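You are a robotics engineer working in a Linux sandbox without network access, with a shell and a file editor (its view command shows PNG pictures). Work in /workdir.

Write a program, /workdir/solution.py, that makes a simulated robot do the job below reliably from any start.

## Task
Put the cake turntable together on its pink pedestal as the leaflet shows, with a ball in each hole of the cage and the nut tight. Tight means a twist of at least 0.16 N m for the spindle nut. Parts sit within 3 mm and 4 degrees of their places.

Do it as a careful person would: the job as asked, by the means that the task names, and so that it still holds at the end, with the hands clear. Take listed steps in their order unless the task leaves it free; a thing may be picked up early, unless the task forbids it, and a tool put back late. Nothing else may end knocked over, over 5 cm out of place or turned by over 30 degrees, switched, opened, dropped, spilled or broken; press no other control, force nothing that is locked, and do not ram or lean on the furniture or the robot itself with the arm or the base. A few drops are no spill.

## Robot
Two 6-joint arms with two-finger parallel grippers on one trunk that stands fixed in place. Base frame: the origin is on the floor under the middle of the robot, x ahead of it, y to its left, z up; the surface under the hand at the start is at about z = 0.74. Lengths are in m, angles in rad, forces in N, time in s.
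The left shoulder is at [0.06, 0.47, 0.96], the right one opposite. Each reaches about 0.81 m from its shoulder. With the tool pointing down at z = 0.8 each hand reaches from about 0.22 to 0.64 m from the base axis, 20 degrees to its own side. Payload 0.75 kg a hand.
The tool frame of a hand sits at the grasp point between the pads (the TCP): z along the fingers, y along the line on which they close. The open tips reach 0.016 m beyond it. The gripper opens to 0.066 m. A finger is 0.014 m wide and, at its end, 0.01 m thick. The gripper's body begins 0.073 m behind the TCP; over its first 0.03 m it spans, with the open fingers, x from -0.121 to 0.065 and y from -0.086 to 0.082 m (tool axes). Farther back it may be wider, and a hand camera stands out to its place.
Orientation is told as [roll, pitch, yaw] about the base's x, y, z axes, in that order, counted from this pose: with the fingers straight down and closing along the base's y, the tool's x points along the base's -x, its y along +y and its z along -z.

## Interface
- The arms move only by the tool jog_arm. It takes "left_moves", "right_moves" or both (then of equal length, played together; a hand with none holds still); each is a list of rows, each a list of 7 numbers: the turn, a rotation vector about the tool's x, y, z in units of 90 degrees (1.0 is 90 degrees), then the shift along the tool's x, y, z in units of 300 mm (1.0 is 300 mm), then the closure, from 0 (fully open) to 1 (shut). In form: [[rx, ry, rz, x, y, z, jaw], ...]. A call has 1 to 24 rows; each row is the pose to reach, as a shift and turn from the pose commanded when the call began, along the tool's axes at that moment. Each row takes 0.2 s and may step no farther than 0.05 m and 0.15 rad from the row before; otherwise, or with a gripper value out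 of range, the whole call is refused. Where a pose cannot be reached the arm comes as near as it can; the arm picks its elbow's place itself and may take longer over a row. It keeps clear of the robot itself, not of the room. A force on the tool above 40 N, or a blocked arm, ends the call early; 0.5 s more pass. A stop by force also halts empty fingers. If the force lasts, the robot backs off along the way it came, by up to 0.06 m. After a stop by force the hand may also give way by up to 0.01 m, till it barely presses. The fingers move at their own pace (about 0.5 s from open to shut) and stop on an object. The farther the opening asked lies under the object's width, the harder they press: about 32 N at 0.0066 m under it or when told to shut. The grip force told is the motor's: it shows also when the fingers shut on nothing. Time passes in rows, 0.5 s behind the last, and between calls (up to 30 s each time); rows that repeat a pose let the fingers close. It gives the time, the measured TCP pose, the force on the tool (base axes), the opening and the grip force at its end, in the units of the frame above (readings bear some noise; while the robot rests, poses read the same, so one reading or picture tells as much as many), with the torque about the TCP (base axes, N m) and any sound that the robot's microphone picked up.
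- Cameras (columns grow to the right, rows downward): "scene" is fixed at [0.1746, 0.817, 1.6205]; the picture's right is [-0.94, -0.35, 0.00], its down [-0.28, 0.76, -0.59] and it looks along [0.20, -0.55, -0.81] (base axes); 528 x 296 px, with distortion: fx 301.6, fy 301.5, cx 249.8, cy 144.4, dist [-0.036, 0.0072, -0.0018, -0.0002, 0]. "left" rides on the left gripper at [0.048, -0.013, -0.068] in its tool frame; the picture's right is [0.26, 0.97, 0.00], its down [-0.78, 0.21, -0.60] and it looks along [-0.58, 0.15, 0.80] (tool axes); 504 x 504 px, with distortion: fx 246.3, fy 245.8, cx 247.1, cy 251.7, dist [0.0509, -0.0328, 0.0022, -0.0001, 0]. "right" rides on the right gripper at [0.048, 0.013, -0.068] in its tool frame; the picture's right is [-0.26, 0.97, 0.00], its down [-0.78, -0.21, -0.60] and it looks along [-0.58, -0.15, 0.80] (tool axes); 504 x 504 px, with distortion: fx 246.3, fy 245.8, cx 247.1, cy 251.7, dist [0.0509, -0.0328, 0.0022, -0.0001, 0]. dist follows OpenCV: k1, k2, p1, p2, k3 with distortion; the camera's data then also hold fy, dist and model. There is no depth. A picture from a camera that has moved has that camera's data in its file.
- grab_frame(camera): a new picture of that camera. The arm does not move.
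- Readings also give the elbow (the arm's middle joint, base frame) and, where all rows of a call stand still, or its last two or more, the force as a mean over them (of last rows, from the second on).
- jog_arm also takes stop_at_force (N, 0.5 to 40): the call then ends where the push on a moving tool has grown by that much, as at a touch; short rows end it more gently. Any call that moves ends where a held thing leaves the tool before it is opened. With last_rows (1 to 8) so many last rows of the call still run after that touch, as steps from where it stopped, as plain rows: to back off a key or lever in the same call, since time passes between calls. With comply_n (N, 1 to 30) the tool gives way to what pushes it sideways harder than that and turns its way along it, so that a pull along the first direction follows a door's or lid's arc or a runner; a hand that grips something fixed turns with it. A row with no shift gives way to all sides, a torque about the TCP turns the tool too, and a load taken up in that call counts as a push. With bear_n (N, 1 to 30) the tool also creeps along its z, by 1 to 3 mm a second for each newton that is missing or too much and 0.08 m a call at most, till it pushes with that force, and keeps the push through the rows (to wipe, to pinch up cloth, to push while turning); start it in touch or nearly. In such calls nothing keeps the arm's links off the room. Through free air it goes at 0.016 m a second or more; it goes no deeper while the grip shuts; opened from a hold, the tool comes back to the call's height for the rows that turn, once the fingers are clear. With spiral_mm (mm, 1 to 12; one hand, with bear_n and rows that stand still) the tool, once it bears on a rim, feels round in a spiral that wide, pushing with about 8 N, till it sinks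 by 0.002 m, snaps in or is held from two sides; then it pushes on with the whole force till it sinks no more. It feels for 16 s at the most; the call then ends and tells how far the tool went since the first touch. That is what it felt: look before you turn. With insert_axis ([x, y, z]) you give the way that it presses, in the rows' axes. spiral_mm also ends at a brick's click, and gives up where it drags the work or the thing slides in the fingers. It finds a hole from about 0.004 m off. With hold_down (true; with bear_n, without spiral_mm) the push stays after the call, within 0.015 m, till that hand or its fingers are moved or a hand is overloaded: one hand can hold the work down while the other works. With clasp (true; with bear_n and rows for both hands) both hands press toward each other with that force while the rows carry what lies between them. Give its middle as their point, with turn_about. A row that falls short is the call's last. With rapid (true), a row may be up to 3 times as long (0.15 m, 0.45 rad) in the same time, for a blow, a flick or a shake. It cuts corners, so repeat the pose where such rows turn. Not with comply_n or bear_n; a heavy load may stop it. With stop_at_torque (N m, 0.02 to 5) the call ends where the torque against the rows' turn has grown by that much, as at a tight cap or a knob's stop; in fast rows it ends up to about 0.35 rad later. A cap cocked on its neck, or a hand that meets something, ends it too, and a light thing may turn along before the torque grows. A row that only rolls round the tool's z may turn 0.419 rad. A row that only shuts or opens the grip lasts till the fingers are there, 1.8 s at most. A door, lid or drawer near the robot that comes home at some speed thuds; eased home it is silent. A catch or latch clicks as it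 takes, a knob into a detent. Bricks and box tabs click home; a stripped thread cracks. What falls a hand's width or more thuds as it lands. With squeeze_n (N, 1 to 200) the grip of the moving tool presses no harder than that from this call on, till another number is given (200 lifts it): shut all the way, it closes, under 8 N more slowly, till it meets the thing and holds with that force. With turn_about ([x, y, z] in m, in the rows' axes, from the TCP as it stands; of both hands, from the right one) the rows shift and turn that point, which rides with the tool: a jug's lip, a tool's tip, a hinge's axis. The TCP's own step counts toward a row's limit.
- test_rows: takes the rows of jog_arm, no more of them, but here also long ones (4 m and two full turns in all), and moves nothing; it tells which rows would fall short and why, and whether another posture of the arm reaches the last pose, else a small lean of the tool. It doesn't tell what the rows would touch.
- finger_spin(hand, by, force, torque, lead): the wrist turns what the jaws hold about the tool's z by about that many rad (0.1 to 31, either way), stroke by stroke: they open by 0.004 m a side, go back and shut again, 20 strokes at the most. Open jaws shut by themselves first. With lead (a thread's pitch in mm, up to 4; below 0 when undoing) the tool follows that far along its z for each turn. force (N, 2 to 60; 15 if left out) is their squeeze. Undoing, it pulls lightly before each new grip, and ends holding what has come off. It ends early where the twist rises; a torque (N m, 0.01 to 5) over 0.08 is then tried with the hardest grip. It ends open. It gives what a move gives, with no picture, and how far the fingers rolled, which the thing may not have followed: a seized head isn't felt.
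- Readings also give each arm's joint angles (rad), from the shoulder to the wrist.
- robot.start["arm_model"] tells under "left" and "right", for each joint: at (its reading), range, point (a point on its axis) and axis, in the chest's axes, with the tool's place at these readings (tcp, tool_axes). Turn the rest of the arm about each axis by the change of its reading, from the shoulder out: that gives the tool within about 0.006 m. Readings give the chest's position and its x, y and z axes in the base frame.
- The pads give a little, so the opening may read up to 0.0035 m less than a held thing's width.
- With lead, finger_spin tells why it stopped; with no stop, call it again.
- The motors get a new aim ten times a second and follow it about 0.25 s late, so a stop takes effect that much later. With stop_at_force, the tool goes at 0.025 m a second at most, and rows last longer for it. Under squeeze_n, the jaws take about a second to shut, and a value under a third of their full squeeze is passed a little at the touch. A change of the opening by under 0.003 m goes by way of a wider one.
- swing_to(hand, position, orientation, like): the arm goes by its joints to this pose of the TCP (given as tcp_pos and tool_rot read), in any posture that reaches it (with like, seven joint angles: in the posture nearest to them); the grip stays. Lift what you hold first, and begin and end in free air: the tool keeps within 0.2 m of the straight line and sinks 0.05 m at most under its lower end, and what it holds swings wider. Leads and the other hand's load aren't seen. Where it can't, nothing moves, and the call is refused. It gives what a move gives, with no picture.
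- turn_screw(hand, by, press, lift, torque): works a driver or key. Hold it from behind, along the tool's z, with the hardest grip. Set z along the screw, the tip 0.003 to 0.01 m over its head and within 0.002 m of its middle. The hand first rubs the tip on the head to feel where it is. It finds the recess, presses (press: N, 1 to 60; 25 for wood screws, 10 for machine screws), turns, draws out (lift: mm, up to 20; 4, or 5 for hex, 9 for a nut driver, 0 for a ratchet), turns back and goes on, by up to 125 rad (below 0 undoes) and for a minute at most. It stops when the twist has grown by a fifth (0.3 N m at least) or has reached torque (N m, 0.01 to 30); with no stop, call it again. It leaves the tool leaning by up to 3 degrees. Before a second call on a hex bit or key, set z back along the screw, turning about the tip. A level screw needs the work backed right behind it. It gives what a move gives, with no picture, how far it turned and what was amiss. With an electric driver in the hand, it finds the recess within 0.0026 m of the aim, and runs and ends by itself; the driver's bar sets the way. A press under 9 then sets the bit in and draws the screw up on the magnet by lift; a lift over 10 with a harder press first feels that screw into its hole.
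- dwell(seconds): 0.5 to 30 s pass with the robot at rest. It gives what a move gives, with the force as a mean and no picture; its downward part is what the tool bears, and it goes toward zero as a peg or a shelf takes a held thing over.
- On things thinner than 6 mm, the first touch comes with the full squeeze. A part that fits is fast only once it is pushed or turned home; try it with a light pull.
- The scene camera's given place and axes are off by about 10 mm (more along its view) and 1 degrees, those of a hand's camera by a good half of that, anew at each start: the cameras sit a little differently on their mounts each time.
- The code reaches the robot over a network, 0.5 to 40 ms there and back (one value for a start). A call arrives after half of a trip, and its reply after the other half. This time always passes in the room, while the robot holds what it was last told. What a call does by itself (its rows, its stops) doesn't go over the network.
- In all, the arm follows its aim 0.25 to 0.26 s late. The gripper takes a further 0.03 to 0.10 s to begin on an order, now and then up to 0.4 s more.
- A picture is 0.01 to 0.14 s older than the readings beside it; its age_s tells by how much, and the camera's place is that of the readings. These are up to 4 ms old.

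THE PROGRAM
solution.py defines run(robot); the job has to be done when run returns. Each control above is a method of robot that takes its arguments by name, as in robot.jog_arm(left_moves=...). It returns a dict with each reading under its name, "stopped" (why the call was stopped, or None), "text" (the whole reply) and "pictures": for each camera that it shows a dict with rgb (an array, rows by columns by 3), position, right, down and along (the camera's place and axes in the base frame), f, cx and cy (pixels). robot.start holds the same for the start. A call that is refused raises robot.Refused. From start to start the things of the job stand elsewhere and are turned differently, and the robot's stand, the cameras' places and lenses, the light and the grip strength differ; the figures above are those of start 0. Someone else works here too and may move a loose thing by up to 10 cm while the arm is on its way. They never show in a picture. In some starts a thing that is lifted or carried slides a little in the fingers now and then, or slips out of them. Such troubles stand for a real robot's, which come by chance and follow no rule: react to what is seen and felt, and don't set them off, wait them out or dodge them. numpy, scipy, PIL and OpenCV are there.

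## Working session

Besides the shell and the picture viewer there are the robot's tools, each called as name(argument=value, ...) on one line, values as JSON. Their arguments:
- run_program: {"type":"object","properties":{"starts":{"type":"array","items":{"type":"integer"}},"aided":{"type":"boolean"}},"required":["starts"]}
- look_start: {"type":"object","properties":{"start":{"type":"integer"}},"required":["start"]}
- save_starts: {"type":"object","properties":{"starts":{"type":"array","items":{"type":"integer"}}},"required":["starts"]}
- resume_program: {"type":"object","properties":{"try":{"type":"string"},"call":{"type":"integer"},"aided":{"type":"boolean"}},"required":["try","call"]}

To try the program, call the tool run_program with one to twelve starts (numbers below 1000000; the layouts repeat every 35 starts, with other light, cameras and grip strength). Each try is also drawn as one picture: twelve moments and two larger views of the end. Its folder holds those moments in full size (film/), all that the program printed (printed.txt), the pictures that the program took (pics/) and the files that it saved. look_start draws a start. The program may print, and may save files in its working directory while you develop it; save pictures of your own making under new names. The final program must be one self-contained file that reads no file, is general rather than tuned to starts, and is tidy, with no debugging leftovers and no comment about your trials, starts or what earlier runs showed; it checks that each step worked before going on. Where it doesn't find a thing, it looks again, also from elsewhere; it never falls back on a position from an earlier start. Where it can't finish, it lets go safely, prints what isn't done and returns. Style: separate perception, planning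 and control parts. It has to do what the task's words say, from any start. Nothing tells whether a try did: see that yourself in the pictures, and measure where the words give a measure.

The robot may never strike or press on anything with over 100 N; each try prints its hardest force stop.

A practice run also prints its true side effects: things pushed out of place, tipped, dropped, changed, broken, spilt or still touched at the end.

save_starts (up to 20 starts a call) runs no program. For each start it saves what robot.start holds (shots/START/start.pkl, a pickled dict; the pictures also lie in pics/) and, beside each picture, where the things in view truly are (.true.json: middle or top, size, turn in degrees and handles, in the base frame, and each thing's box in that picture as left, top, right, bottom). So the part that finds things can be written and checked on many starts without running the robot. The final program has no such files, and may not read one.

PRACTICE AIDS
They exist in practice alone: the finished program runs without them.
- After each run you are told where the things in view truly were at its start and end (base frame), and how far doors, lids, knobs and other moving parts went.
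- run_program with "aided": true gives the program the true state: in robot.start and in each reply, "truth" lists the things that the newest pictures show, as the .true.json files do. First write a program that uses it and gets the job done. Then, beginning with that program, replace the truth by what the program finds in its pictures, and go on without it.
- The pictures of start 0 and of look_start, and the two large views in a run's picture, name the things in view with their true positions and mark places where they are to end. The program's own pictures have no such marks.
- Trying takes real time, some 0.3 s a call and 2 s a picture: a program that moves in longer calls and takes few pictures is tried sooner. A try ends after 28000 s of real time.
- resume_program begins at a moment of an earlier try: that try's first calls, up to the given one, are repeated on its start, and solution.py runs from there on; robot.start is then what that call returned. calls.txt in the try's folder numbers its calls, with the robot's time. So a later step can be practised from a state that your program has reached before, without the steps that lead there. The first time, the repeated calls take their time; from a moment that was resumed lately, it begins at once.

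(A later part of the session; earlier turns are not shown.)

```bash
cd /workdir; wc -l src/*.py; awk 'length>120 {print FILENAME": "FNR": "length}' src/*.py; rm -f /tmp/ballpics.pkl; df -h /workdir | tail -1
```

```text
   150 src/a_geometry.py
   757 src/b_perception.py
   378 src/c_planning.py
   708 src/d_control.py
   167 src/e_job.py
  2160 total
src/a_geometry.py: 119: 122
src/b_perception.py: 548: 124
src/c_planning.py: 223: 121
src/c_planning.py: 259: 124
src/c_planning.py: 289: 123
src/c_planning.py: 360: 121
src/e_job.py: 19: 122
/dev/vda        252G  7.5G   74G  10% /
```

```bash
cd /workdir; cat src/a_geometry.py; cat src/e_job.py
```

```text
"""Puts the cake turntable together: bush, cage, six balls, disc, nut and platter, in that order.

The joint readings are some degrees off, so each arm is first calibrated with its own camera. Every
part is then found by fitting its outline to the pictures, and is measured again once it is held.

Parts of this file: geometry, perception, planning, control, and the job itself.
Poses are 4 x 4 matrices in the base frame; lengths are in m and angles in rad.
"""
import copy
import functools
import itertools
from dataclasses import dataclass

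import cv2
import numpy as np
from scipy.optimize import least_squares
from scipy.spatial.transform import Rotation

# ======================================================================================================
# Geometry
# ======================================================================================================

TABLE = 0.740
STAND = np.array([0.168, 0.62, 0.88])  # the front, side and top of the robot's own stand
DOWN = np.diag([-1.0, 1.0, -1.0])
UP = np.array([0.0, 0.0, 1.0])
norm = np.linalg.norm
inv = np.linalg.inv


class Trouble(Exception):
    """A step could not be done."""


def rot_y(angle):
    c, s = np.cos(angle), np.sin(angle)
    return np.array([[c, 0, s], [0, 1, 0], [-s, 0, c]])


def rot_z(angle):
    c, s = np.cos(angle), np.sin(angle)
    return np.array([[c, -s, 0], [s, c, 0], [0, 0, 1]])


def pose(position=(0, 0, 0), rotation=np.eye(3)):
    matrix = np.eye(4)
    matrix[:3, :3], matrix[:3, 3] = rotation, position
    return matrix


def twist(six):
    """The pose made of a shift and a rotation vector."""
    return pose(six[:3], cv2.Rodrigues(np.array(six[3:6], float))[0])


def untwist(matrix):
    return np.r_[matrix[:3, 3], Rotation.from_matrix(matrix[:3, :3]).as_rotvec()]


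def apply(matrix, points):
    return np.asarray(points) @ matrix[:3, :3].T + matrix[:3, 3]


def shifted(matrix, by):
    return pose(matrix[:3, 3] + by, matrix[:3, :3])


def attitude(heading, lean=0.0, roll=0.0):
    """A tool that points down, leaned toward the heading and then rolled about its own axis."""
    return rot_z(heading) @ rot_y(-lean) @ DOWN @ rot_z(roll)


def unit(vectors):
    return vectors / (norm(vectors, axis=-1, keepdims=True) + 1e-12)


def compass(count, first=0.0):
    """Level unit vectors, evenly spread."""
    angles = first + np.arange(count) * 2 * np.pi / count
    return np.c_[np.cos(angles), np.sin(angles), np.zeros(count)]


class Kinematics:
    """One arm's chain, and how far its true joint angles lie from the ones it reports."""

    UPPER, FORE, HAND = np.array([0.0595, 0.0, 0.3]), 0.3, 0.1997
    LOW = np.array([-2.9, -1.7, 0.5, -2.9, 0.15, -2.9])
    HIGH = np.array([2.9, 1.17, 3.0, 2.9, 2.1, 2.9])

    def __init__(self, shoulder, sign):
        self.shoulder, self.sign = np.array(shoulder, float), sign
        self.errors = np.zeros(12)  # six joint offsets, three kinds of give, a shift of the shoulder
        self.snags = []  # poses on the way to which the hand has met something

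    def forward(self, joints):
        rotation = rot_z(self.sign * joints[0]) @ rot_y(joints[1])
        elbow = self.shoulder + rotation @ self.UPPER
        rotation = rotation @ rot_y(joints[2])
        wrist = elbow + self.FORE * rotation[:, 2]
        rotation = rotation @ rot_z(self.sign * joints[3]) @ rot_y(joints[4]) @ rot_z(self.sign * joints[5])
        return pose(wrist + self.HAND * rotation[:, 2], rotation)

    def inverse(self, tool):
        """Joint angles with the elbow up and the wrist bent forward, or None beyond the reach."""
        wrist = tool[:3, 3] - self.HAND * tool[:3, 2] - self.shoulder
        upper, crank = norm(self.UPPER), np.arctan2(self.UPPER[0], self.UPPER[2])
        cosine = (wrist @ wrist - upper ** 2 - self.FORE ** 2) / (2 * upper * self.FORE)
        if abs(cosine) > 1:
            return None
        bend, waist = np.arccos(cosine), np.arctan2(wrist[1], wrist[0])
        lift = np.arctan2(norm(wrist[:2]), wrist[2]) - np.arctan2(self.FORE * np.sin(bend), upper + self.FORE * cosine)
        rest = (rot_z(waist) @ rot_y(lift + bend)).T @ tool[:3, :3]
        return np.array([self.sign * waist, lift - crank, bend + crank, self.sign * np.arctan2(rest[1, 2], rest[0, 2]),
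                         np.arccos(np.clip(rest[2, 2], -1, 1)), self.sign * np.arctan2(rest[2, 1], -rest[2, 0])])

    @staticmethod
    def levers(joints):
        """How strongly the arm's own weight bears on each joint."""
        fore, (sin_roll, sin_bend), (cos_roll, cos_bend) = joints[1] + joints[2], np.sin(joints[3:5]), np.cos(joints[3:5])
        return np.array([0, np.sin(joints[1] + 0.2) + np.sin(fore), np.sin(fore), -np.sin(fore) * sin_bend * sin_roll,
                         np.sin(fore) * cos_bend + np.cos(fore) * sin_bend * cos_roll, 0])

    def slip(self, joints, errors):
        """True minus reported angles: an offset of each joint, and some give under the weight."""
        return errors[:6] + errors[[6, 6, 7, 8, 8, 8]] * self.levers(joints)

    def true_pose(self, joints, errors=None):
        errors = self.errors if errors is None else errors
        return shifted(self.forward(joints + self.slip(joints, errors)), errors[9:12])

    def joints_for(self, tool):
        """The reported angles at which the tool truly stands at this pose, or None."""
        true = self.inverse(shifted(tool, -self.errors[9:]))
        if true is None:
            return None
        return true - self.slip(true - self.slip(true, self.errors), self.errors)

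    def reaches(self, tool):
        joints = self.joints_for(tool)
        return joints is not None and (joints > self.LOW).all() and (joints < self.HIGH).all()

    def heading_to(self, point):
        return np.arctan2(point[1] - self.shoulder[1], point[0] - self.shoulder[0])

    def between(self, first, last, share):
        """Joint angles part of the way along a straight line of the tool."""
        joints = first + share * (last - first)
        place = (1 - share) * self.forward(first)[:3, 3] + share * self.forward(last)[:3, 3]
        straight = self.inverse(pose(place, self.forward(joints)[:3, :3]))
        return joints if straight is None else straight


# ======================================================================================================
# The job
# ======================================================================================================

class Job:
    """The leaflet's steps. Each one checks its result, and can be begun again after a trouble."""

    ATTEMPTS = 8
    CLOSE_LOOKS = {"left": ((PEDESTAL, (-1.2, 0, 1.3)), (CAGE, (0,)), (PLATTER, (0.8,))),
                   "right": ((CAGE, (1.2, 0, -1.3)), (DISC, (0.5,)), (PEDESTAL, (0,)))}

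    def __init__(self, robot):
        self.room = Room()
        self.hands = Hands(robot, self.room)

    def steps(self):
        return [("finding the parts", self.survey), ("bringing the pedestal within reach", self.hands.bring_stack_nearer),
                ("the bush", self.fit_bush), ("the cage", self.fit_cage),
                *[(f"ball {number}", self.add_ball) for number in range(1, len(POCKETS) + 1)],
                ("a ball in each hole", self.complete_cage), ("the disc", self.fit_disc),
                ("starting the nut", self.start_nut), ("tightening the nut", self.tighten_nut),
                ("the platter", self.fit_platter)]

    def persist(self, step):
        """Tries a step till it has worked; False if it never does."""
        for attempt in range(self.ATTEMPTS):
            try:
                if attempt:
                    self.hands.recover(regrasp=attempt > 1)
                step()
                return True
            except Exception as trouble:  # whatever goes wrong, the hands must still end empty and clear
                print(f"Trouble: {trouble}.")
        return False

    def survey(self):
        """Looks the table over, and calibrates both arms on the large parts that they see."""
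        hands, room, pictures = self.hands, self.room, []
        for arm in hands.arms:
            arm.anchor()
        for arm in hands.arms:
            swept = hands.sweep(arm)
            arm.camera.balance([picture.raw for picture in swept])
            calibrate_mount(arm.camera, swept)
            room.note_landmarks(swept)
            pictures += swept
            for shape, turns in self.CLOSE_LOOKS[arm.hand]:
                spot = room.sighted(shape)
                close = [] if spot is None else hands.look_round(spot, turns, arm)
                room.note_landmarks(close)
                pictures += close
        if room.sighted(PEDESTAL) is None:
            raise Trouble("the pedestal cannot be found")
        room.furnish([arm.camera for arm in hands.arms], pictures)

    def inspect_seat(self, thing, height, picture, tolerance):
        """Whether a part sits on its seat, and where else it shows; in doubt it is looked at from other sides."""
        room, elsewhere = self.room, None
        for view in itertools.chain([picture], self.hands.views_round(room.on_axis(height), (0, -1.2, 1.2))):
            if thing.shape is not PLATTER:
                self.hands.check_stack(view)
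            seat = thing.place = pose(room.on_axis(height))
            found = room.refit(thing, view, 0.005)
            seen, thing.place = thing.place, seat
            off = (seen - seat)[:3, 3]
            if found and max(norm(off[:2]), off[2]) < tolerance and seen[2, 2] > np.cos(0.08):
                return True, None
            elsewhere = seen if found else elsewhere
        return False, elsewhere

    def confirm(self, shape, height, picture, tolerance=0.004):
        """Checks that a part sits on its seat; if not, it counts as loose again."""
        thing = self.room.built_in(shape)
        seated, elsewhere = self.inspect_seat(thing, height, picture, tolerance)
        if not seated:
            if elsewhere is None:
                self.hands.miss(thing)
            thing.place, thing.fitted = elsewhere, False
            raise Trouble(f"the {shape.name} is not on its seat")

    def fit_part(self, shape, rest, entry):
        if not self.room.built_in(shape):
            arm = self.hands.fetch(shape, self.room.on_axis(rest))
            self.hands.thread_on(rest, entry)
            self.hands.leave(self.room.on_axis(rest), True)
            self.confirm(shape, rest, arm.look())

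    def fit_bush(self):
        self.fit_part(BUSH, RACE, THREAD_TOP)

    def fit_cage(self):
        self.fit_part(CAGE, RACE, SHOULDER)

    def fit_disc(self):
        self.fit_part(DISC, DISC_SEAT, SHOULDER)

    def count_balls(self):
        arm = self.hands.nearest_arm(self.room.on_axis(0))
        picture = self.hands.view(arm, viewpoint(arm.chain, self.room.on_axis(RACE), distance=0.15))
        if not self.room.inspect_cage(picture, margin=0.0):
            self.hands.check_stack(picture)
            raise Trouble("the cage's holes do not show")
        return sum(self.room.filled)

    def add_ball(self):
        hands, room = self.hands, self.room
        if not any(room.filled) and not hands.load:
            self.count_balls()
        if not all(room.filled):
            index = room.filled.index(False)
            arm = hands.fetch(BALL, room.pocket(index) + 0.0062 * UP)
            hands.drop_in(index)
            room.inspect_cage(arm.look())
            if not room.filled[index]:
                hands.last_seen[BALL] = room.pocket(index)
                raise Trouble("the ball did not stay in its hole")

    def complete_cage(self):
        if self.hands.load or self.count_balls() < len(POCKETS):
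            self.add_ball()
            if self.count_balls() < len(POCKETS):
                raise Trouble("a hole of the cage is still empty")

    def start_nut(self):
        hands, room, arm = self.hands, self.room, self.hands.left
        if not room.built_in(NUT):
            hands.fetch(NUT, room.on_axis(NUT_START), [arm], [0.0])
            hands.thread_on(NUT_START, THREAD_TOP, nut_attitude(arm.chain, room.on_axis(NUT_START), STROKE))
            hands.catch_thread()
            self.confirm(NUT, NUT_START - PITCH, arm.look())

    def tighten_nut(self):
        self.start_nut()
        nut = self.room.built_in(NUT)
        if not self.hands.screw_down(nut):  # the thread takes the nut one way up only
            self.hands.lift_off(nut)
            self.hands.turn_over(nut)
            raise Trouble("the nut was upside down")
        nut.place = pose(self.room.on_axis(NUT_SEAT))
        if not self.inspect_seat(nut, NUT_SEAT, self.hands.left.look(), 0.003)[0]:
            raise Trouble("the nut is not down on the bush")

    def fit_platter(self):
        hands, room, arm = self.hands, self.room, self.hands.left
        if not room.built_in(PLATTER):
            if not hands.load:
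                platter, _, *pinch = hands.plan_pinch()
                hands.take_platter(platter, *pinch)
            hands.lay_platter()
        picture = hands.view(arm, viewpoint(arm.chain, room.on_axis(PLATTER_SEAT + PLATTER.height)))
        self.confirm(PLATTER, PLATTER_SEAT, picture, 0.009)

    def withdraw(self):
        self.hands.recover(regrasp=True)
        for arm in self.hands.arms:
            self.hands.park(arm)


def run(robot):
    job = Job(robot)
    steps = job.steps()
    while steps and job.persist(steps[0][1]):
        steps.pop(0)
    job.persist(job.withdraw)
    print("Not done: " + ", ".join(name for name, _ in steps) + "." if steps else "The turntable is together.")
```

```bash
cd /workdir; cat src/d_control.py | head -380
```

```text
# ======================================================================================================
# Control
# ======================================================================================================

class Arm:
    """Moves one arm to true poses in spite of its soft, sticking joints."""

    SAG = np.array([0, 0.0125, 0.007, 0.015, 0.007, 0])  # how far each joint hangs under its aim, per lever
    PLAY = np.array([0.002, 0.013, 0.007, 0.003, 0.006, 0.003])  # how far each joint trails by friction
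    ROLL_STIFFNESS = 7.5  # N m per rad
    CONTACT = 15  # N; a push from below that the joints' friction does not explain

    def __init__(self, robot, hand):
        self.robot, self.hand = robot, hand
        model = robot.start["arm_model"][hand]
        self.chain = Kinematics(np.add(robot.start["chest position"], model["point"][1]), model["axis"][0][2])
        self.jaw, self.trim, self.side, self.anchored = 0.0, np.zeros(6), np.zeros(6), False
        self.read(robot.start)
        self.goal = self.aim = self.joints
        self.camera = Camera(robot.start["pictures"][hand], self.chain, self.joints)

    def read(self, reply):
        self.reply = reply
        self.joints = np.delete(reply[self.hand + "_joint angles"], 2)
        self.width = reply[self.hand + "_width"]

    @property
    def tool(self):
        return self.chain.true_pose(self.joints)

    def aim_for(self, joints):
        return joints - self.SAG * self.chain.levers(joints) + self.PLAY * self.side - self.trim

    def anchor(self):
        """Rows count from the motors' aim, so this gives them an aim that is known outright."""
        self.goal, self.side = self.joints, np.zeros(6)
        lifted = np.clip(self.joints + [0, -0.02, 0.02, 0, 0, 0], self.chain.LOW + 0.02, self.chain.HIGH - 0.02)
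        aim = self.chain.forward(self.aim_for(lifted))
        angles = Rotation.from_matrix(aim[:3, :3] @ DOWN).as_euler("xyz")
        self.read(self.robot.swing_to(hand=self.hand, position=aim[:3, 3].tolist(), orientation=angles.tolist(),
                                      like=list(self.reply[self.hand + "_joint angles"])))
        self.goal, self.aim, self.anchored = self.joints, self.chain.inverse(aim), True

    def follow(self, path):
        """Runs through joint angles."""
        for first in range(0, len(path), 24):
            origin, rows = inv(self.chain.forward(self.aim)), []
            lead = self.aim - self.goal
            for joints in path[first:first + 24]:
                self.side = np.clip(self.side + (joints - self.goal) / 0.001, -1, 1)
                lead += np.clip(0.6 * (self.aim_for(joints) - joints - lead), -0.012, 0.012)
                self.goal, self.aim = joints, joints + lead
                step = untwist(origin @ self.chain.forward(self.aim))
                rows.append([*map(float, step[3:] / (np.pi / 2)), *map(float, step[:3] / 0.3), self.jaw])
            self.jog(rows)

    def jog(self, rows):
        """Sends the rows. If the arm stops short, they count from where it stands from then on."""
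        try:
            self.read(self.robot.jog_arm(**{self.hand + "_moves": rows}))
            reasons = [text for key, text in self.reply.items() if text and (key == "stopped" or "out of reach" in key)]
        except self.robot.Refused as refusal:
            reasons = [refusal]
        if reasons:
            self.goal, self.aim, self.anchored = self.joints, self.joints + self.aim - self.goal, False
            raise Trouble(f"the {self.hand} arm stopped short ({reasons[0]})")

    def line(self, first, last, pace):
        """Joint angles of the rows along a straight line; it starts and ends slowly."""
        tools = [self.chain.forward(self.chain.between(first, last, share)) for share in np.linspace(0, 1, 5)]
        ways = 4 * np.array([untwist(inv(before) @ after) for before, after in zip(tools, tools[1:])])
        turn = max(norm(ways[:, 3:], axis=1).max(), 0.8 * abs(last - first)[3:].sum())
        count = int(np.ceil(max(norm(ways[0, :3]) / pace, turn / min(0.095, 6 * pace)))) + 2
        steps = np.minimum(1, np.minimum(np.arange(1, count + 1) / 2, np.arange(count, 0, -1) ** 2 / 6))
        return [self.chain.between(first, last, share) for share in np.cumsum(steps) / steps.sum()]

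    def move(self, *tools, pace=0.03):
        """Goes through the poses along straight lines, at about this distance a row."""
        path = [self.goal]
        for tool in tools:
            joints = self.chain.joints_for(tool)
            if joints is None:
                raise Trouble(f"the {self.hand} hand does not reach there")
            path += self.line(path[-1], joints, pace)
        self.follow(path[1:])

    def learn(self):
        """Makes up from now on for what the joints fall short of; only for use in free air."""
        miss = self.joints - self.goal
        self.trim = self.trim + 0.65 * miss * (abs(miss) > 0.0007)

    def set_opening(self, width):
        self.jaw = float(np.clip(1 - width / OPEN, 0, 1))
        self.jog([[0, 0, 0, 0, 0, 0, self.jaw]] * 4)

    def close_on(self, shape):
        """Shuts the fingers; unless they stop at the part's width, opens them again and returns False."""
        self.set_opening(0)
        holds = -0.0045 < self.width - GRIPS[shape].width < 0.0008
        if not holds:
            self.set_opening(GRIPS[shape].opening)
        return holds

    def roll(self, angle):
        """Turns the last joint alone to an angle."""
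        turn = angle - self.goal[5]
        shares = np.linspace(0, 1, int(abs(turn) / 0.4) + 2)[1:]
        self.goal, self.aim = (joints + turn * np.eye(6)[5] for joints in (self.goal, self.aim))
        self.jog([[0, 0, float(self.chain.sign * turn * share / (np.pi / 2)), 0, 0, 0, self.jaw] for share in shares])

    def nudge(self, by):
        """Shifts the motors' aim and changes nothing else."""
        before = self.chain.forward(self.aim)
        aim = self.chain.inverse(shifted(before, by))
        self.goal, self.aim = self.goal + aim - self.aim, aim
        self.jog([[0, 0, 0, *map(float, by @ before[:3, :3] / 0.3), self.jaw]] * 2)

    @property
    def wind_up(self):
        """The twist with which the last joint strains toward smaller angles, its own friction included."""
        return self.ROLL_STIFFNESS * (self.joints[5] - self.aim[5])

    def look(self):
        return Picture(self.camera, self.robot.grab_frame(camera=self.hand)["pictures"][self.hand], self.width)

    def above(self, tool):
        """How far the hand stands above a pose."""
        return self.tool[2, 3] - tool[2, 3]

    def lower(self, tool, heights, free=True):
        """Sinks in stages to these heights above the pose; False as soon as something holds it up.

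        The joints keep their direction on the way down, so the hand runs far more truly than it can be
        shifted. In free air each stage makes up for the miss of the one before."""
        for height in heights:
            way = abs(self.above(tool) - height)
            self.move(shifted(tool, height * UP), pace=np.clip(way / 3, 0.002, 0.008))
            felt = self.reply[self.hand + "_wrist_force"][2] > self.CONTACT
            if self.above(tool) - height > (0.0015 if felt else 0.0075 if free else 0.0055):
                return False
            if free:
                self.learn()
        return True

    def settle(self, tool, heights, tolerance):
        """Sinks to the pose, and anew while the joints stick too far off it; False if something holds the hand up."""
        short = 0
        for attempt in range(6):
            if not self.lower(tool, heights):
                return False
            miss = self.tool[:3, 3] - tool[:3, 3] - heights[-1] * UP
            short += miss[2] > 0.0046
            if norm(miss / tolerance) < 1 + 0.15 * attempt or short == 2:
                break
            self.move(shifted(tool, (heights[-1] + 0.016) * UP), pace=0.008)
            heights = [heights[-1] + 0.006, heights[-1]]
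        return short < 2


@dataclass
class Load:
    """A part in a hand, and its pose in the tool's frame."""
    arm: Arm
    thing: Thing
    held: np.ndarray
    way: list  # the hand's way to the part and on into free air
    trail: list  # the poses through which it has been carried since

    def blocker(self):
        return Thing(self.thing.shape, self.arm.tool @ self.held)


class Hands:
    """Moves both hands about the room, looks with them, and takes and leaves parts."""

    STANDS = {"left": [(0.38, 0.6, 0.2, -0.1), (0.55, 0.52, 0, 0), (0.38, 0.35, -0.2, -0.15),
                       (0.53, 0.25, -0.3, 0.1), (0.38, 0.1, -0.5, -0.1)],
              "right": [(0.38, -0.28, 0, -0.15), (0.55, -0.28, 0, 0), (0.5, -0.1, 0.5, 0.2), (0.36, -0.06, 0.4, -0.1)]}

    def __init__(self, robot, room):
        self.left, self.right = self.arms = [Arm(robot, hand) for hand in ("left", "right")]
        self.room, self.load, self.last_seen, self.searches = room, None, {}, 0

    # ---- moving about

    def go(self, arm, tool):
        points, pace, trail = [BODY, finger_points(arm.width)], 0.03, []
        if self.load and self.load.arm is arm:
            points.append(apply(self.load.held, surface_points(self.load.thing.shape)))
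            pace, trail = PACES.get(self.load.thing.shape, pace), self.load.trail
        arm.trim = np.zeros(6)
        way = route(arm.chain, arm.tool, within_reach(arm.chain, tool), np.vstack(points), self.room.things)
        trail += [arm.tool, way[0]]
        arm.move(*way, pace=pace)
        trail += way[1:]

    def park(self, arm):
        rest = pose([0.32, -arm.chain.sign * 0.5, 0.97], attitude(0))
        if norm(arm.tool[:3, 3] - rest[:3, 3]) > 0.03:
            self.go(arm, rest)

    def travel(self, arm, tool):
        """Takes the hand and its load through free air to a pose, the other hand out of the way."""
        other = self.right if arm is self.left else self.left
        if other.chain.sign * (tool[1, 3] - other.tool[1, 3]) < 0.36:
            self.park(other)
        self.go(arm, tool)

    def rise(self, arm, height):
        arm.trim = np.zeros(6)
        arm.move(within_reach(arm.chain, shifted(arm.chain.true_pose(arm.goal), height * UP)), pace=0.012)

    # ---- looking

    def view(self, arm, tool):
        self.travel(arm, tool)
        return arm.look()

    def sweep(self, arm, turn=0.0):
        """Pictures of the arm's half of the table, from well above everything on it."""
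        return [self.view(arm, pose([x, y, 0.98], attitude(heading + turn, lean)))
                for x, y, heading, lean in self.STANDS[arm.hand]]

    def nearest_arm(self, spot):
        return min(self.arms, key=lambda arm: norm(arm.chain.shoulder - spot))

    def views_round(self, spot, turns=(-1.2, 0, 1.2), arm=None):
        """Yields pictures of a spot from above and from several sides."""
        arm = arm or self.nearest_arm(spot)
        for turn in turns:
            tool = viewpoint(arm.chain, np.r_[spot[:2], 0.78], turn, 0.15 * abs(turn))
            if tool is not None and tool[2, 3] > 0.91 and tool[0, 3] < 0.58:
                yield self.view(arm, tool)

    def look_round(self, *where):
        return list(self.views_round(*where))

    def locate(self, shape):
        """A loose part of this kind.

        If none is known it is sought where one was last seen, then everywhere, and at last under the platter."""
        room, spot = self.room, self.last_seen.pop(shape, None)
        if spot is not None:
            room.find(shape, self.look_round(spot), (spot, 0.16), fallen=True)
        if not room.loose(shape):
            self.searches += 1
            turn = (0.0, -0.6, 0.6)[self.searches % 3]
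            room.find(shape, self.sweep(self.left, turn) + self.sweep(self.right, turn), fallen=True)
        if not room.loose(shape) and self.searches == 2 and room.loose(PLATTER):
            spot = self.set_platter_aside()
            room.find(shape, self.look_round(spot), (spot, 0.16), fallen=True)
        if not room.loose(shape):
            raise Trouble(f"no {shape.name} can be found")
        self.searches = 0
        return min(room.loose(shape), key=lambda thing: norm(thing.spot - room.on_axis(0)))

    def miss(self, thing, how="is not where it was"):
        """Notes that a thing is not where it should be, so that it will be sought."""
        if thing.shape is not PEDESTAL:
            self.room.things = self.room.besides(thing)
            self.room.false_spots.append(thing.spot)
        self.last_seen[thing.shape] = thing.spot
        raise Trouble(f"the {thing.shape.name} {how}")

    def check_stack(self, picture):
        if not self.room.refit_stack(picture, [self.load.blocker()] if self.load else []):
            self.miss(self.room.built_in(PEDESTAL))

    def check_load(self):
        """Looks how the part sits in the fingers now, and returns the picture."""
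        picture = self.load.arm.look()
        held = fit_held(self.load.thing.shape, self.load.held, picture)
        self.load.held = self.load.held if held is None else held
        return picture

    # ---- taking and leaving parts

    def reach_round(self, arm, thing, tool):
        """Brings the open fingers down round a thing, measuring it on the way; returns the corrected grasp."""
        grip = GRIPS[thing.shape]
        arm.jaw = 1 - grip.opening / OPEN
        clear = thing.shape.height - grip.height + 0.015
        self.travel(arm, shifted(tool, (clear + 0.03) * UP))
        crowded = clearance(apply(tool, finger_points(grip.opening)), self.room.besides(thing)) < 0.004
        for heights, tolerance in (([clear], 0.01), ([clear / 3, 0.003, 0] if crowded else [clear / 3, 0], 0.0022)):
            before = thing.place
            if thing.fitted:
                self.check_stack(arm.look())
            elif not self.room.refit(thing, arm.look()):
                self.miss(thing)
            tool = thing.place @ inv(before) @ tool if thing.lying else shifted(tool, thing.spot - before[:3, 3])
            if not arm.settle(tool, heights, tolerance):
                if arm.above(tool) > min(0.0068, thing.shape.height - grip.height - 0.0027):
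                    arm.chain.snags.append(tool)
                    raise Trouble(f"the fingers met something beside the {thing.shape.name}")
                arm.trim = np.zeros(6)  # the fingers rest on something, but reach far enough down the part
                arm.move(shifted(tool, max(0, arm.above(tool) - 0.003) * UP), pace=0.003)
        return tool

    def take(self, arm, thing, tool, lift=0.04):
        tool = self.reach_round(arm, thing, tool)
        if not arm.close_on(thing.shape):
            self.miss(thing)
        held = inv(arm.tool) @ thing.place
        held = thing.shape.turned_over(held) if held[2, 2] > 0 else held
        self.room.things.remove(thing)
        over = within_reach(arm.chain, shifted(tool, 0.04 * UP))
        self.load = Load(arm, thing, shifted(held, [0, -held[1, 3], 0]), [over, tool, over], [])
        arm.move(within_reach(arm.chain, shifted(tool, lift * UP)), pace=0.3 * lift)

    def slide_stack(self, shift):
        """Draws the turntable over the table by its topmost narrow part."""
        arm, room = self.left, self.room
        handle = next(filter(None, map(room.built_in, (NUT, DISC, BUSH, PEDESTAL))))
        _, tool = best_grasp(arm.chain, handle.shape, handle.spot, room.besides(handle))
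        if tool is None:
            raise Trouble("the hand cannot take hold of the turntable")
        tool = self.reach_round(arm, handle, tool)
        if not arm.close_on(handle.shape):
            self.miss(room.built_in(PEDESTAL))
        start = arm.tool
        arm.move(shifted(tool, shift), pace=0.003)
        arm.move(arm.tool, pace=0.003)
        room.move_stack(room.on_axis(0) + (arm.tool - start)[:3, 3] * [1, 1, 0])
        arm.set_opening(GRIPS[handle.shape].opening)
        self.rise(arm, 0.08)
        self.check_stack(arm.look())

    def bring_stack_nearer(self):
        shift = shift_nearer(self.left.chain, self.room.on_axis(0), self.room.things)
        if shift is not None:
            self.slide_stack(shift)

    def tip_over(self, nut):
        """Pushes a nut that stands on its edge over on to its face."""
        others, middle = self.room.besides(nut), apply(nut.place, NUT.height / 2 * UP)
        way = max(nut.place[:3, 2], -nut.place[:3, 2], key=lambda way: clearance(middle[None] + 0.03 * way, others))
        _, tool, arm = min(((*best_grasp(arm.chain, BALL, middle - 0.03 * way + 0.002 * UP, others), arm)
                            for arm in self.arms), key=lambda plan: plan[0])
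        if tool is None:
            raise Trouble("no hand can tip the nut over")
        arm.jaw = 0.98
        self.travel(arm, shifted(tool, 0.03 * UP))
        arm.lower(tool, [0.01, 0])
        arm.move(shifted(tool, 0.03 * way), pace=0.003)
        arm.jaw = 1 - GRIPS[NUT].opening / OPEN
        self.rise(arm, 0.05)
        self.room.things, self.last_seen[NUT] = others, middle

    def let_go(self, place, opening, fitted):
        arm, thing = self.load.arm, self.load.thing
        self.load, thing.place, thing.fitted = None, place, fitted
        self.room.things.append(thing)
        arm.set_opening(opening)

    def leave(self, spot, fitted):
        """Lets the load go where it stands, and draws the hand up."""
        arm = self.load.arm
        self.let_go(pose(spot), GRIPS[self.load.thing.shape].opening, fitted)
        self.rise(arm, 0.045)

    def put_back(self):
        """Returns the load to where it was taken, by the way that it came."""
        arm, thing, (away, *way) = self.load.arm, self.load.thing, self.load.way
        arm.move(*self.load.trail[::-1], way[-1], pace=0.02)
        self.load.trail = []
        arm.move(*way[-2::-1], pace=0.005)
        self.let_go(thing.place, GRIPS[thing.shape].opening if thing.shape in GRIPS else OPEN, thing.fitted)
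        arm.move(away, pace=0.008)

    def fetch(self, shape, spot, arms=None, leans=LEANS):
        """Gets a part into the hand that can best bring it to a spot on the turntable, by a relay if need be."""
        arms = arms or self.arms
        if self.load and (self.load.thing.shape is not shape or self.load.arm not in arms):
            self.put_back()
        offset = spot - self.room.on_axis(0)
        for _ in range(4):
            if self.load:
```

```bash
cd /workdir; cat src/d_control.py | tail -n +381
```

```text
                return self.load.arm
            thing, spot = self.locate(shape), self.room.on_axis(0) + offset
            if thing.lying and shape is NUT:
                self.tip_over(thing)
                continue
            cost, tool, arm = min(((*best_transfer(arm.chain, thing, spot, self.room.things, leans), arm)
                                   for arm in arms), key=lambda plan: plan[0])
            relay = self.plan_relay(thing, spot, leans) if cost > 0.6 else None
            if relay and relay[0] < cost:
                self.take(relay[1], thing, relay[2])
                self.set_down(relay[3])
            elif np.isfinite(cost):
                if shape is DISC:
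                    self.preview(arm, inv(tool) @ thing.place, spot)
                self.take(arm, thing, tool)
            else:
                self.clear_way(thing)
        if not self.load:
            raise Trouble(f"the {shape.name} has not come to hand")
        return self.load.arm

    def clear_way(self, thing):
        """Moves the turntable or the platter if they keep both hands from a part."""
        def cost_with(things):
            return min(best_transfer(arm.chain, thing, thing.spot, things)[0] for arm in self.arms)

        others, shift = self.room.besides(thing), None
        if np.isfinite(cost_with([other for other in others if not other.fitted])):
            shift = shift_clear(self.left.chain, self.room.things, thing, cost_with)
        if shift is not None:
            self.slide_stack(shift)
        elif any(norm(platter.spot - thing.spot) < 0.15 for platter in self.room.loose(PLATTER)):
            self.set_platter_aside()
        else:
            self.miss(thing, "is out of reach")

    def preview(self, arm, held, spot):
        """Measures the turntable from the very posture in which a wide load will later hide it."""
        _, tool = best_placing(arm.chain, held, spot, GRIPS[DISC], self.room.things)
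        if tool is not None:
            self.check_stack(self.view(arm, shifted(tool, 0.06 * UP)))

    def plan_relay(self, thing, spot, leans):
        """The cost, the arm, its grasp and the spot for first setting a part down within easier reach."""
        others, taker, options = self.room.besides(thing), self.nearest_arm(spot), []
        giver = min(self.arms, key=lambda arm: best_grasp(arm.chain, thing.shape, thing.spot, others)[0])
        for middle in relay_spots(thing, giver.chain, taker.chain, self.room.things):
            first, tool = best_transfer(giver.chain, thing, middle, self.room.things)
            second, _ = best_transfer(taker.chain, Thing(thing.shape, pose(middle)), spot, others, leans)
            options.append((0.5 + 0.3 * first + second, giver, tool, middle))
        return min(options, key=lambda option: option[0], default=None)

    def placing(self, spot, rotation=None):
        """The tool's pose that stands the load on the spot, turned as little as may be from a given one."""
        chain, shape, held = self.load.arm.chain, self.load.thing.shape, self.load.held
        if rotation is None:
            cost, tool = (best_grasp(chain, BALL, spot, self.room.things) if shape is BALL else
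                          best_placing(chain, held, spot, GRIPS[shape], self.room.things))
            if not np.isfinite(cost):
                raise Trouble(f"the {self.load.arm.hand} hand cannot stand the {shape.name} there")
            rotation = tool[:3, :3]
        if shape in (BALL, NUT):
            middle = shape.height / 2 * UP
            return pose(spot + middle - rotation @ apply(held, middle), rotation)
        turned = rotation @ held[:3, :3]
        return pose(spot, rot_z(np.arctan2(turned[1, 0], turned[0, 0]))) @ inv(held)

    def set_down(self, spot):
        arm, tool = self.load.arm, self.placing(spot)
        self.travel(arm, shifted(tool, 0.035 * UP))
        self.check_load()
        tool = self.placing(spot, tool[:3, :3])
        arm.lower(tool, [0.012, 0.004])
        arm.lower(tool, [-0.001], free=False)
        self.leave(spot, False)

    def drop_in(self, index):
        """Lets the held ball go in the mouth of a pocket; the fingertips stay above the cage."""
        arm, room = self.load.arm, self.room
        tool = self.placing(room.pocket(index) + 0.0062 * UP)
        picture = self.view_with_load(shifted(tool, 0.04 * UP))
        if not room.inspect_cage(picture, [self.load.blocker()]):
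            self.check_stack(picture)
        if room.filled[index]:
            raise Trouble("the pocket holds a ball already")
        tool = self.placing(room.pocket(index) + 0.0062 * UP, tool[:3, :3])
        room.filled[index] = True
        if not arm.settle(tool, [0.015, 0.005, 0], 0.0025):
            raise Trouble("something is in the pocket already")
        self.leave(room.pocket(index), True)

    def view_with_load(self, tool):
        self.travel(self.load.arm, tool)
        return self.check_load()

    def thread_on(self, rest, entry, rotation=None):
        """Lowers the load over the spindle to its seat; entry is the height at which the fit gets close."""
        arm, room, name = self.load.arm, self.room, self.load.thing.shape.name
        tool = self.placing(room.on_axis(rest), rotation)
        self.check_stack(self.view_with_load(shifted(tool, (THREAD_TOP - rest + 0.03) * UP)))
        tool = self.placing(room.on_axis(rest), tool[:3, :3])
        arm.lower(tool, [THREAD_TOP - rest + 0.012])
        for nudge in (0 * UP, 0 * UP, *0.001 * compass(4), *0.002 * compass(4, 0.8)):
            self.check_stack(self.check_load())
            tool = self.placing(room.on_axis(rest) + nudge, tool[:3, :3])
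            depths = [*np.arange(entry - rest - 0.005, 0.002, -0.006), -0.0015]
            if arm.settle(tool, [THREAD_TOP - rest + 0.005, entry - rest + 0.002], np.array([0.001, 0.001, 0.003])):
                arm.lower(tool, depths, free=False)
                if arm.above(tool) < min(0.01, 0.55 * (entry - rest)):
                    return
            arm.move(shifted(tool, (THREAD_TOP - rest + 0.014) * UP), pace=0.008)
        raise Trouble(f"the {name} does not go on the spindle")

    # ---- the nut

    def catch_thread(self):
        """Gives the held nut its first turn and lets it go; if it is seen off the thread, turns it back instead."""
        arm, room, astray = self.load.arm, self.room, False
        try:
            self.stroke(arm)
            self.check_stack(self.check_load())
            off = self.load.blocker().spot - room.on_axis(NUT_START - PITCH)
            astray = max(norm(off[:2]), off[2]) > 0.0028
        finally:
            if not astray:
                self.leave(room.on_axis(NUT_START - PITCH), True)
        if astray:
            arm.roll(STROKE + 0.1)
            raise Trouble("the nut has not caught the thread")

    def screw_down(self, nut):
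        """Turns the nut stroke by stroke till it stands the twist; False if it turns without end."""
        arm, room, opening, tight = self.left, self.room, GRIPS[NUT].opening, False
        rotation = nut_attitude(arm.chain, nut.spot, -STROKE)
        arm.jaw = 1 - opening / OPEN
        self.check_stack(self.view(arm, shifted(grasp_pose(NUT, nut.spot, rotation), 0.025 * UP)))
        arm.settle(grasp_pose(NUT, nut.spot, rotation), [0.014, 0.006, 0.002], 0.002)
        for _ in range(STROKES):
            self.check_stack(arm.look())
            self.wind_back(arm, grasp_pose(NUT, nut.spot, rotation))
            if not arm.close_on(NUT):
                raise Trouble("the fingers did not close on the nut")
            tight = self.stroke(arm)
            arm.set_opening(opening)
            nut.place[2, 3] = max(room.on_axis(NUT_SEAT)[2], nut.spot[2] - PITCH * STROKE / np.pi)
            if tight:
                break
        self.rise(arm, 0.035)
        return tight

    def lift_off(self, nut):
        """Takes the nut off the spindle, unless a light pull shows that the thread holds it."""
        arm, room, level = self.left, self.room, self.room.on_axis(0)[2]
        tool = grasp_pose(NUT, nut.spot, nut_attitude(arm.chain, nut.spot, 0))
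        self.take(arm, nut, tool, 0.01)
        self.check_stack(self.check_load())
        if room.on_axis(0)[2] > level + 0.004:
            arm.move(tool, pace=0.002)
            room.move_stack(np.r_[room.on_axis(0)[:2], level])
            self.leave(room.on_axis(NUT_SEAT), True)
            raise Trouble("the nut does not get tight")
        self.rise(arm, 0.04)

    def turn_over(self, nut):
        """Passes the nut to the right hand, which takes it by its other face and sets it down."""
        giver, taker = self.left, self.right
        spot = relay_spots(nut, taker.chain, giver.chain, self.room.things)[0]
        self.view_with_load(OFFERING)
        place = NUT.turned_over(self.load.blocker().place)
        taker.jaw = 1 - GRIPS[NUT].opening / OPEN
        self.go(taker, receiving(place, 0.1))
        try:
            for back in (0.05, 0.025, 0.012):
                taker.move(receiving(place, back), pace=0.008)
                taker.learn()
                place = fit_offered(place, taker.look())
            taker.move(receiving(place, 0), pace=0.004)
            if not taker.close_on(NUT):
                raise Trouble("the right hand has missed the nut")
            held = inv(taker.tool) @ place
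            self.load = Load(taker, Thing(NUT, pose(spot)), shifted(held, [0, -held[1, 3], 0]), [], [])
            self.load.way = [shifted(self.placing(spot), rise * UP) for rise in (0.04, 0, 0.04)]
            giver.set_opening(GRIPS[NUT].opening)
        finally:
            for arm in (giver, taker):
                arm.move(arm.tool @ pose([0, 0, -0.06]), pace=0.008)
        self.set_down(spot)

    @staticmethod
    def wind_back(arm, tool):
        """Rolls the open hand back and centres it on the nut; rolling shakes the joints loose, so they follow."""
        for attempt in range(5):
            arm.nudge(np.clip(0.8 * (tool[:3, 3] - arm.tool[:3, 3]), -0.004, 0.004))
            if attempt:
                arm.roll(0)
            arm.roll(STROKE)
            if norm((tool[:3, 3] - arm.tool[:3, 3]) / [0.001, 0.001, 0.0025]) < 1 + 0.2 * attempt:
                break

    @staticmethod
    def stroke(arm):
        """Turns the held nut in steps that shrink as it resists, pressing the pedestal down; True once it is tight."""
        arm.nudge(-0.005 * UP)
        firm = 0
        while arm.goal[5] > 0.01 - STROKE and arm.wind_up < TIGHT and firm < 4:
            arm.roll(max(-STROKE, arm.goal[5] - min(0.27, (TIGHT + 0.05 - arm.wind_up) / 1.2)))
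            firm += arm.wind_up > FIRM
        tight = arm.wind_up >= TIGHT or firm == 4
        arm.roll(arm.joints[5])
        arm.nudge(0.004 * UP)
        return tight

    # ---- the platter

    def plan_pinch(self, to_stand=False):
        """Looks at the loose platter; returns it, and the side, bearing, dip and depth of the best pinch."""
        arm, room, platter = self.left, self.room, self.locate(PLATTER)
        if not room.refit(platter, self.view(arm, viewpoint(arm.chain, platter.spot + 0.039 * UP)), 0.004):
            self.miss(platter)
        gap = SKIRT if to_stand else SKIRT + platter.spot[2] - floor_at(platter.spot, room.things)
        return platter, *best_rim_grasp(arm.chain, platter.spot, room.on_axis(HUB_TOP), gap, room.besides(platter))

    def take_platter(self, platter, bearing, dip, depth):
        """Pinches the rim from the side and lifts the platter."""
        arm, room = self.left, self.room
        others, hub = room.besides(platter), room.on_axis(HUB_TOP)
        back, *_ = rim_way(platter.spot, bearing, dip, depth, others)
        arm.jaw = 0.0
        self.travel(arm, shifted(back, 0.03 * UP))
        arm.lower(back, [0.01, 0])
        found = fit(PLATTER_SIDE, platter.place, [arm.look()], [0.003, 0.003, 0.003, 0.02, 0.02, 1e-4], WIDE)
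        if found.share < 0.35:
            self.miss(platter)
        spot = apply(found.place, rot_z(bearing) @ RIM) - rot_z(bearing) @ RIM
        back, tool, *lift = way = rim_way(spot, bearing, dip, depth, others)
        arm.move(tool @ pose([0, 0, -depth - 0.004]), pace=0.006)
        arm.learn()
        arm.move(tool, pace=0.006)
        arm.set_opening(0)
        if arm.width < 0.008:
            arm.set_opening(OPEN)
            arm.move(back, pace=0.008)
            raise Trouble("the fingers did not close on the platter")
        room.things, self.load = others, Load(arm, platter, hanging(depth), way, [])
        arm.move(*lift, pace=0.006)
        self.check_load()
        arm.move(platter_hold(self.load.held, np.r_[spot[:2], hub[2]], -0.04, bearing, others), pace=0.012)

    def set_platter_aside(self):
        """Stands the platter somewhere else, and returns the spot that it has covered."""
        arm, (platter, side, bearing, dip, depth) = self.left, self.plan_pinch(to_stand=True)
        spot, way = parking(arm.chain, platter.spot, side, dip, depth, self.room.besides(platter))
        self.take_platter(platter, bearing, dip, depth)
        self.travel(arm, way[-1])
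        self.load = Load(arm, Thing(PLATTER, pose(spot)), self.load.held, way, [])
        self.put_back()
        return platter.spot

    def engage_platter(self, bearing, short):
        """Lowers the socket over the hub, aimed short by so much; False if it stays up on the hub's edge."""
        arm, room, tolerance = self.left, self.room, np.array([0.0015, 0.0015, 0.004])

        def hold(engaged):
            hub = room.on_axis(HUB_TOP) - rot_z(bearing) @ [short, 0, 0]
            return platter_hold(self.load.held, hub, engaged, bearing, room.things)

        arm.lower(hold(-0.024), [0.006, 0])
        self.check_stack(self.check_load())
        for _ in range(2):
            if not arm.settle(hold(-0.004), [0.012, 0.004, 0], tolerance):
                return False
            self.check_stack(self.check_load())
            if norm((hold(-0.004) - arm.tool)[:2, 3]) < 0.002:
                break
        for engaged in (0.004, 0.01, HUB_TOP - PLATTER_SEAT):
            arm.move(hold(engaged), pace=0.003)
            if arm.above(hold(engaged)) > 0.0075:
                return False
        self.check_load()
        return norm(self.load.blocker().spot - room.on_axis(PLATTER_SEAT)) < 0.012

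    def lay_platter(self):
        """Puts the platter's socket over the disc's hub, lets go and draws the hand out sideways.

        A socket that lands short of the hub tips onto it, one that lands beyond tips away from it."""
        arm, room = self.left, self.room
        side = -np.sign(arm.joints[3])
        cost, bearing = best_platter_placing(arm.chain, self.load.held, room.on_axis(HUB_TOP), side, room.things)
        if not np.isfinite(cost):
            raise Trouble("there is no room to lay the platter on")
        for short in (0.0008, 0.003, -0.0012):
            over = platter_hold(self.load.held, room.on_axis(HUB_TOP), -0.04, bearing, room.things)
            self.check_stack(self.view_with_load(over))
            if self.engage_platter(bearing, short):
                break
            self.rise(arm, 0.03)
            self.check_load()
        else:
            raise Trouble("the platter does not go over the hub")
        level, out = platter_release(self.load.held, room.on_axis(HUB_TOP), bearing)
        arm.move(level, pace=0.004)
        if arm.above(level) > 0.008 or arm.width > 0.017:
            raise Trouble("the platter is not down on the disc")
        self.let_go(pose(room.on_axis(PLATTER_SEAT)), 0.038, True)
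        arm.move(out, pace=0.008)
        self.rise(arm, 0.06)

    # ---- after a trouble

    def recover(self, regrasp=False):
        """Gets both hands into free air, and notes a part that has left the fingers."""
        load = self.load
        if load and load.arm.width < 0.006:
            self.last_seen[load.thing.shape], self.load = load.blocker().spot, None
        for arm in self.arms:
            if arm.jaw == 1 and not self.load:
                arm.set_opening(GRIPS[NUT].opening)
            if arm.tool[2, 3] < 0.9:
                self.rise(arm, 0.04)
            if not arm.anchored or abs(arm.joints - arm.goal).max() > 0.035:
                arm.anchor()
        if self.load and (regrasp or PEDESTAL in self.last_seen):
            self.put_back()
        if PEDESTAL in self.last_seen:
            spot = self.last_seen.pop(PEDESTAL)
            self.room.find_stack(self.look_round(spot))
            if norm(self.room.on_axis(0) - spot) > 0.02:
                self.bring_stack_nearer()
```

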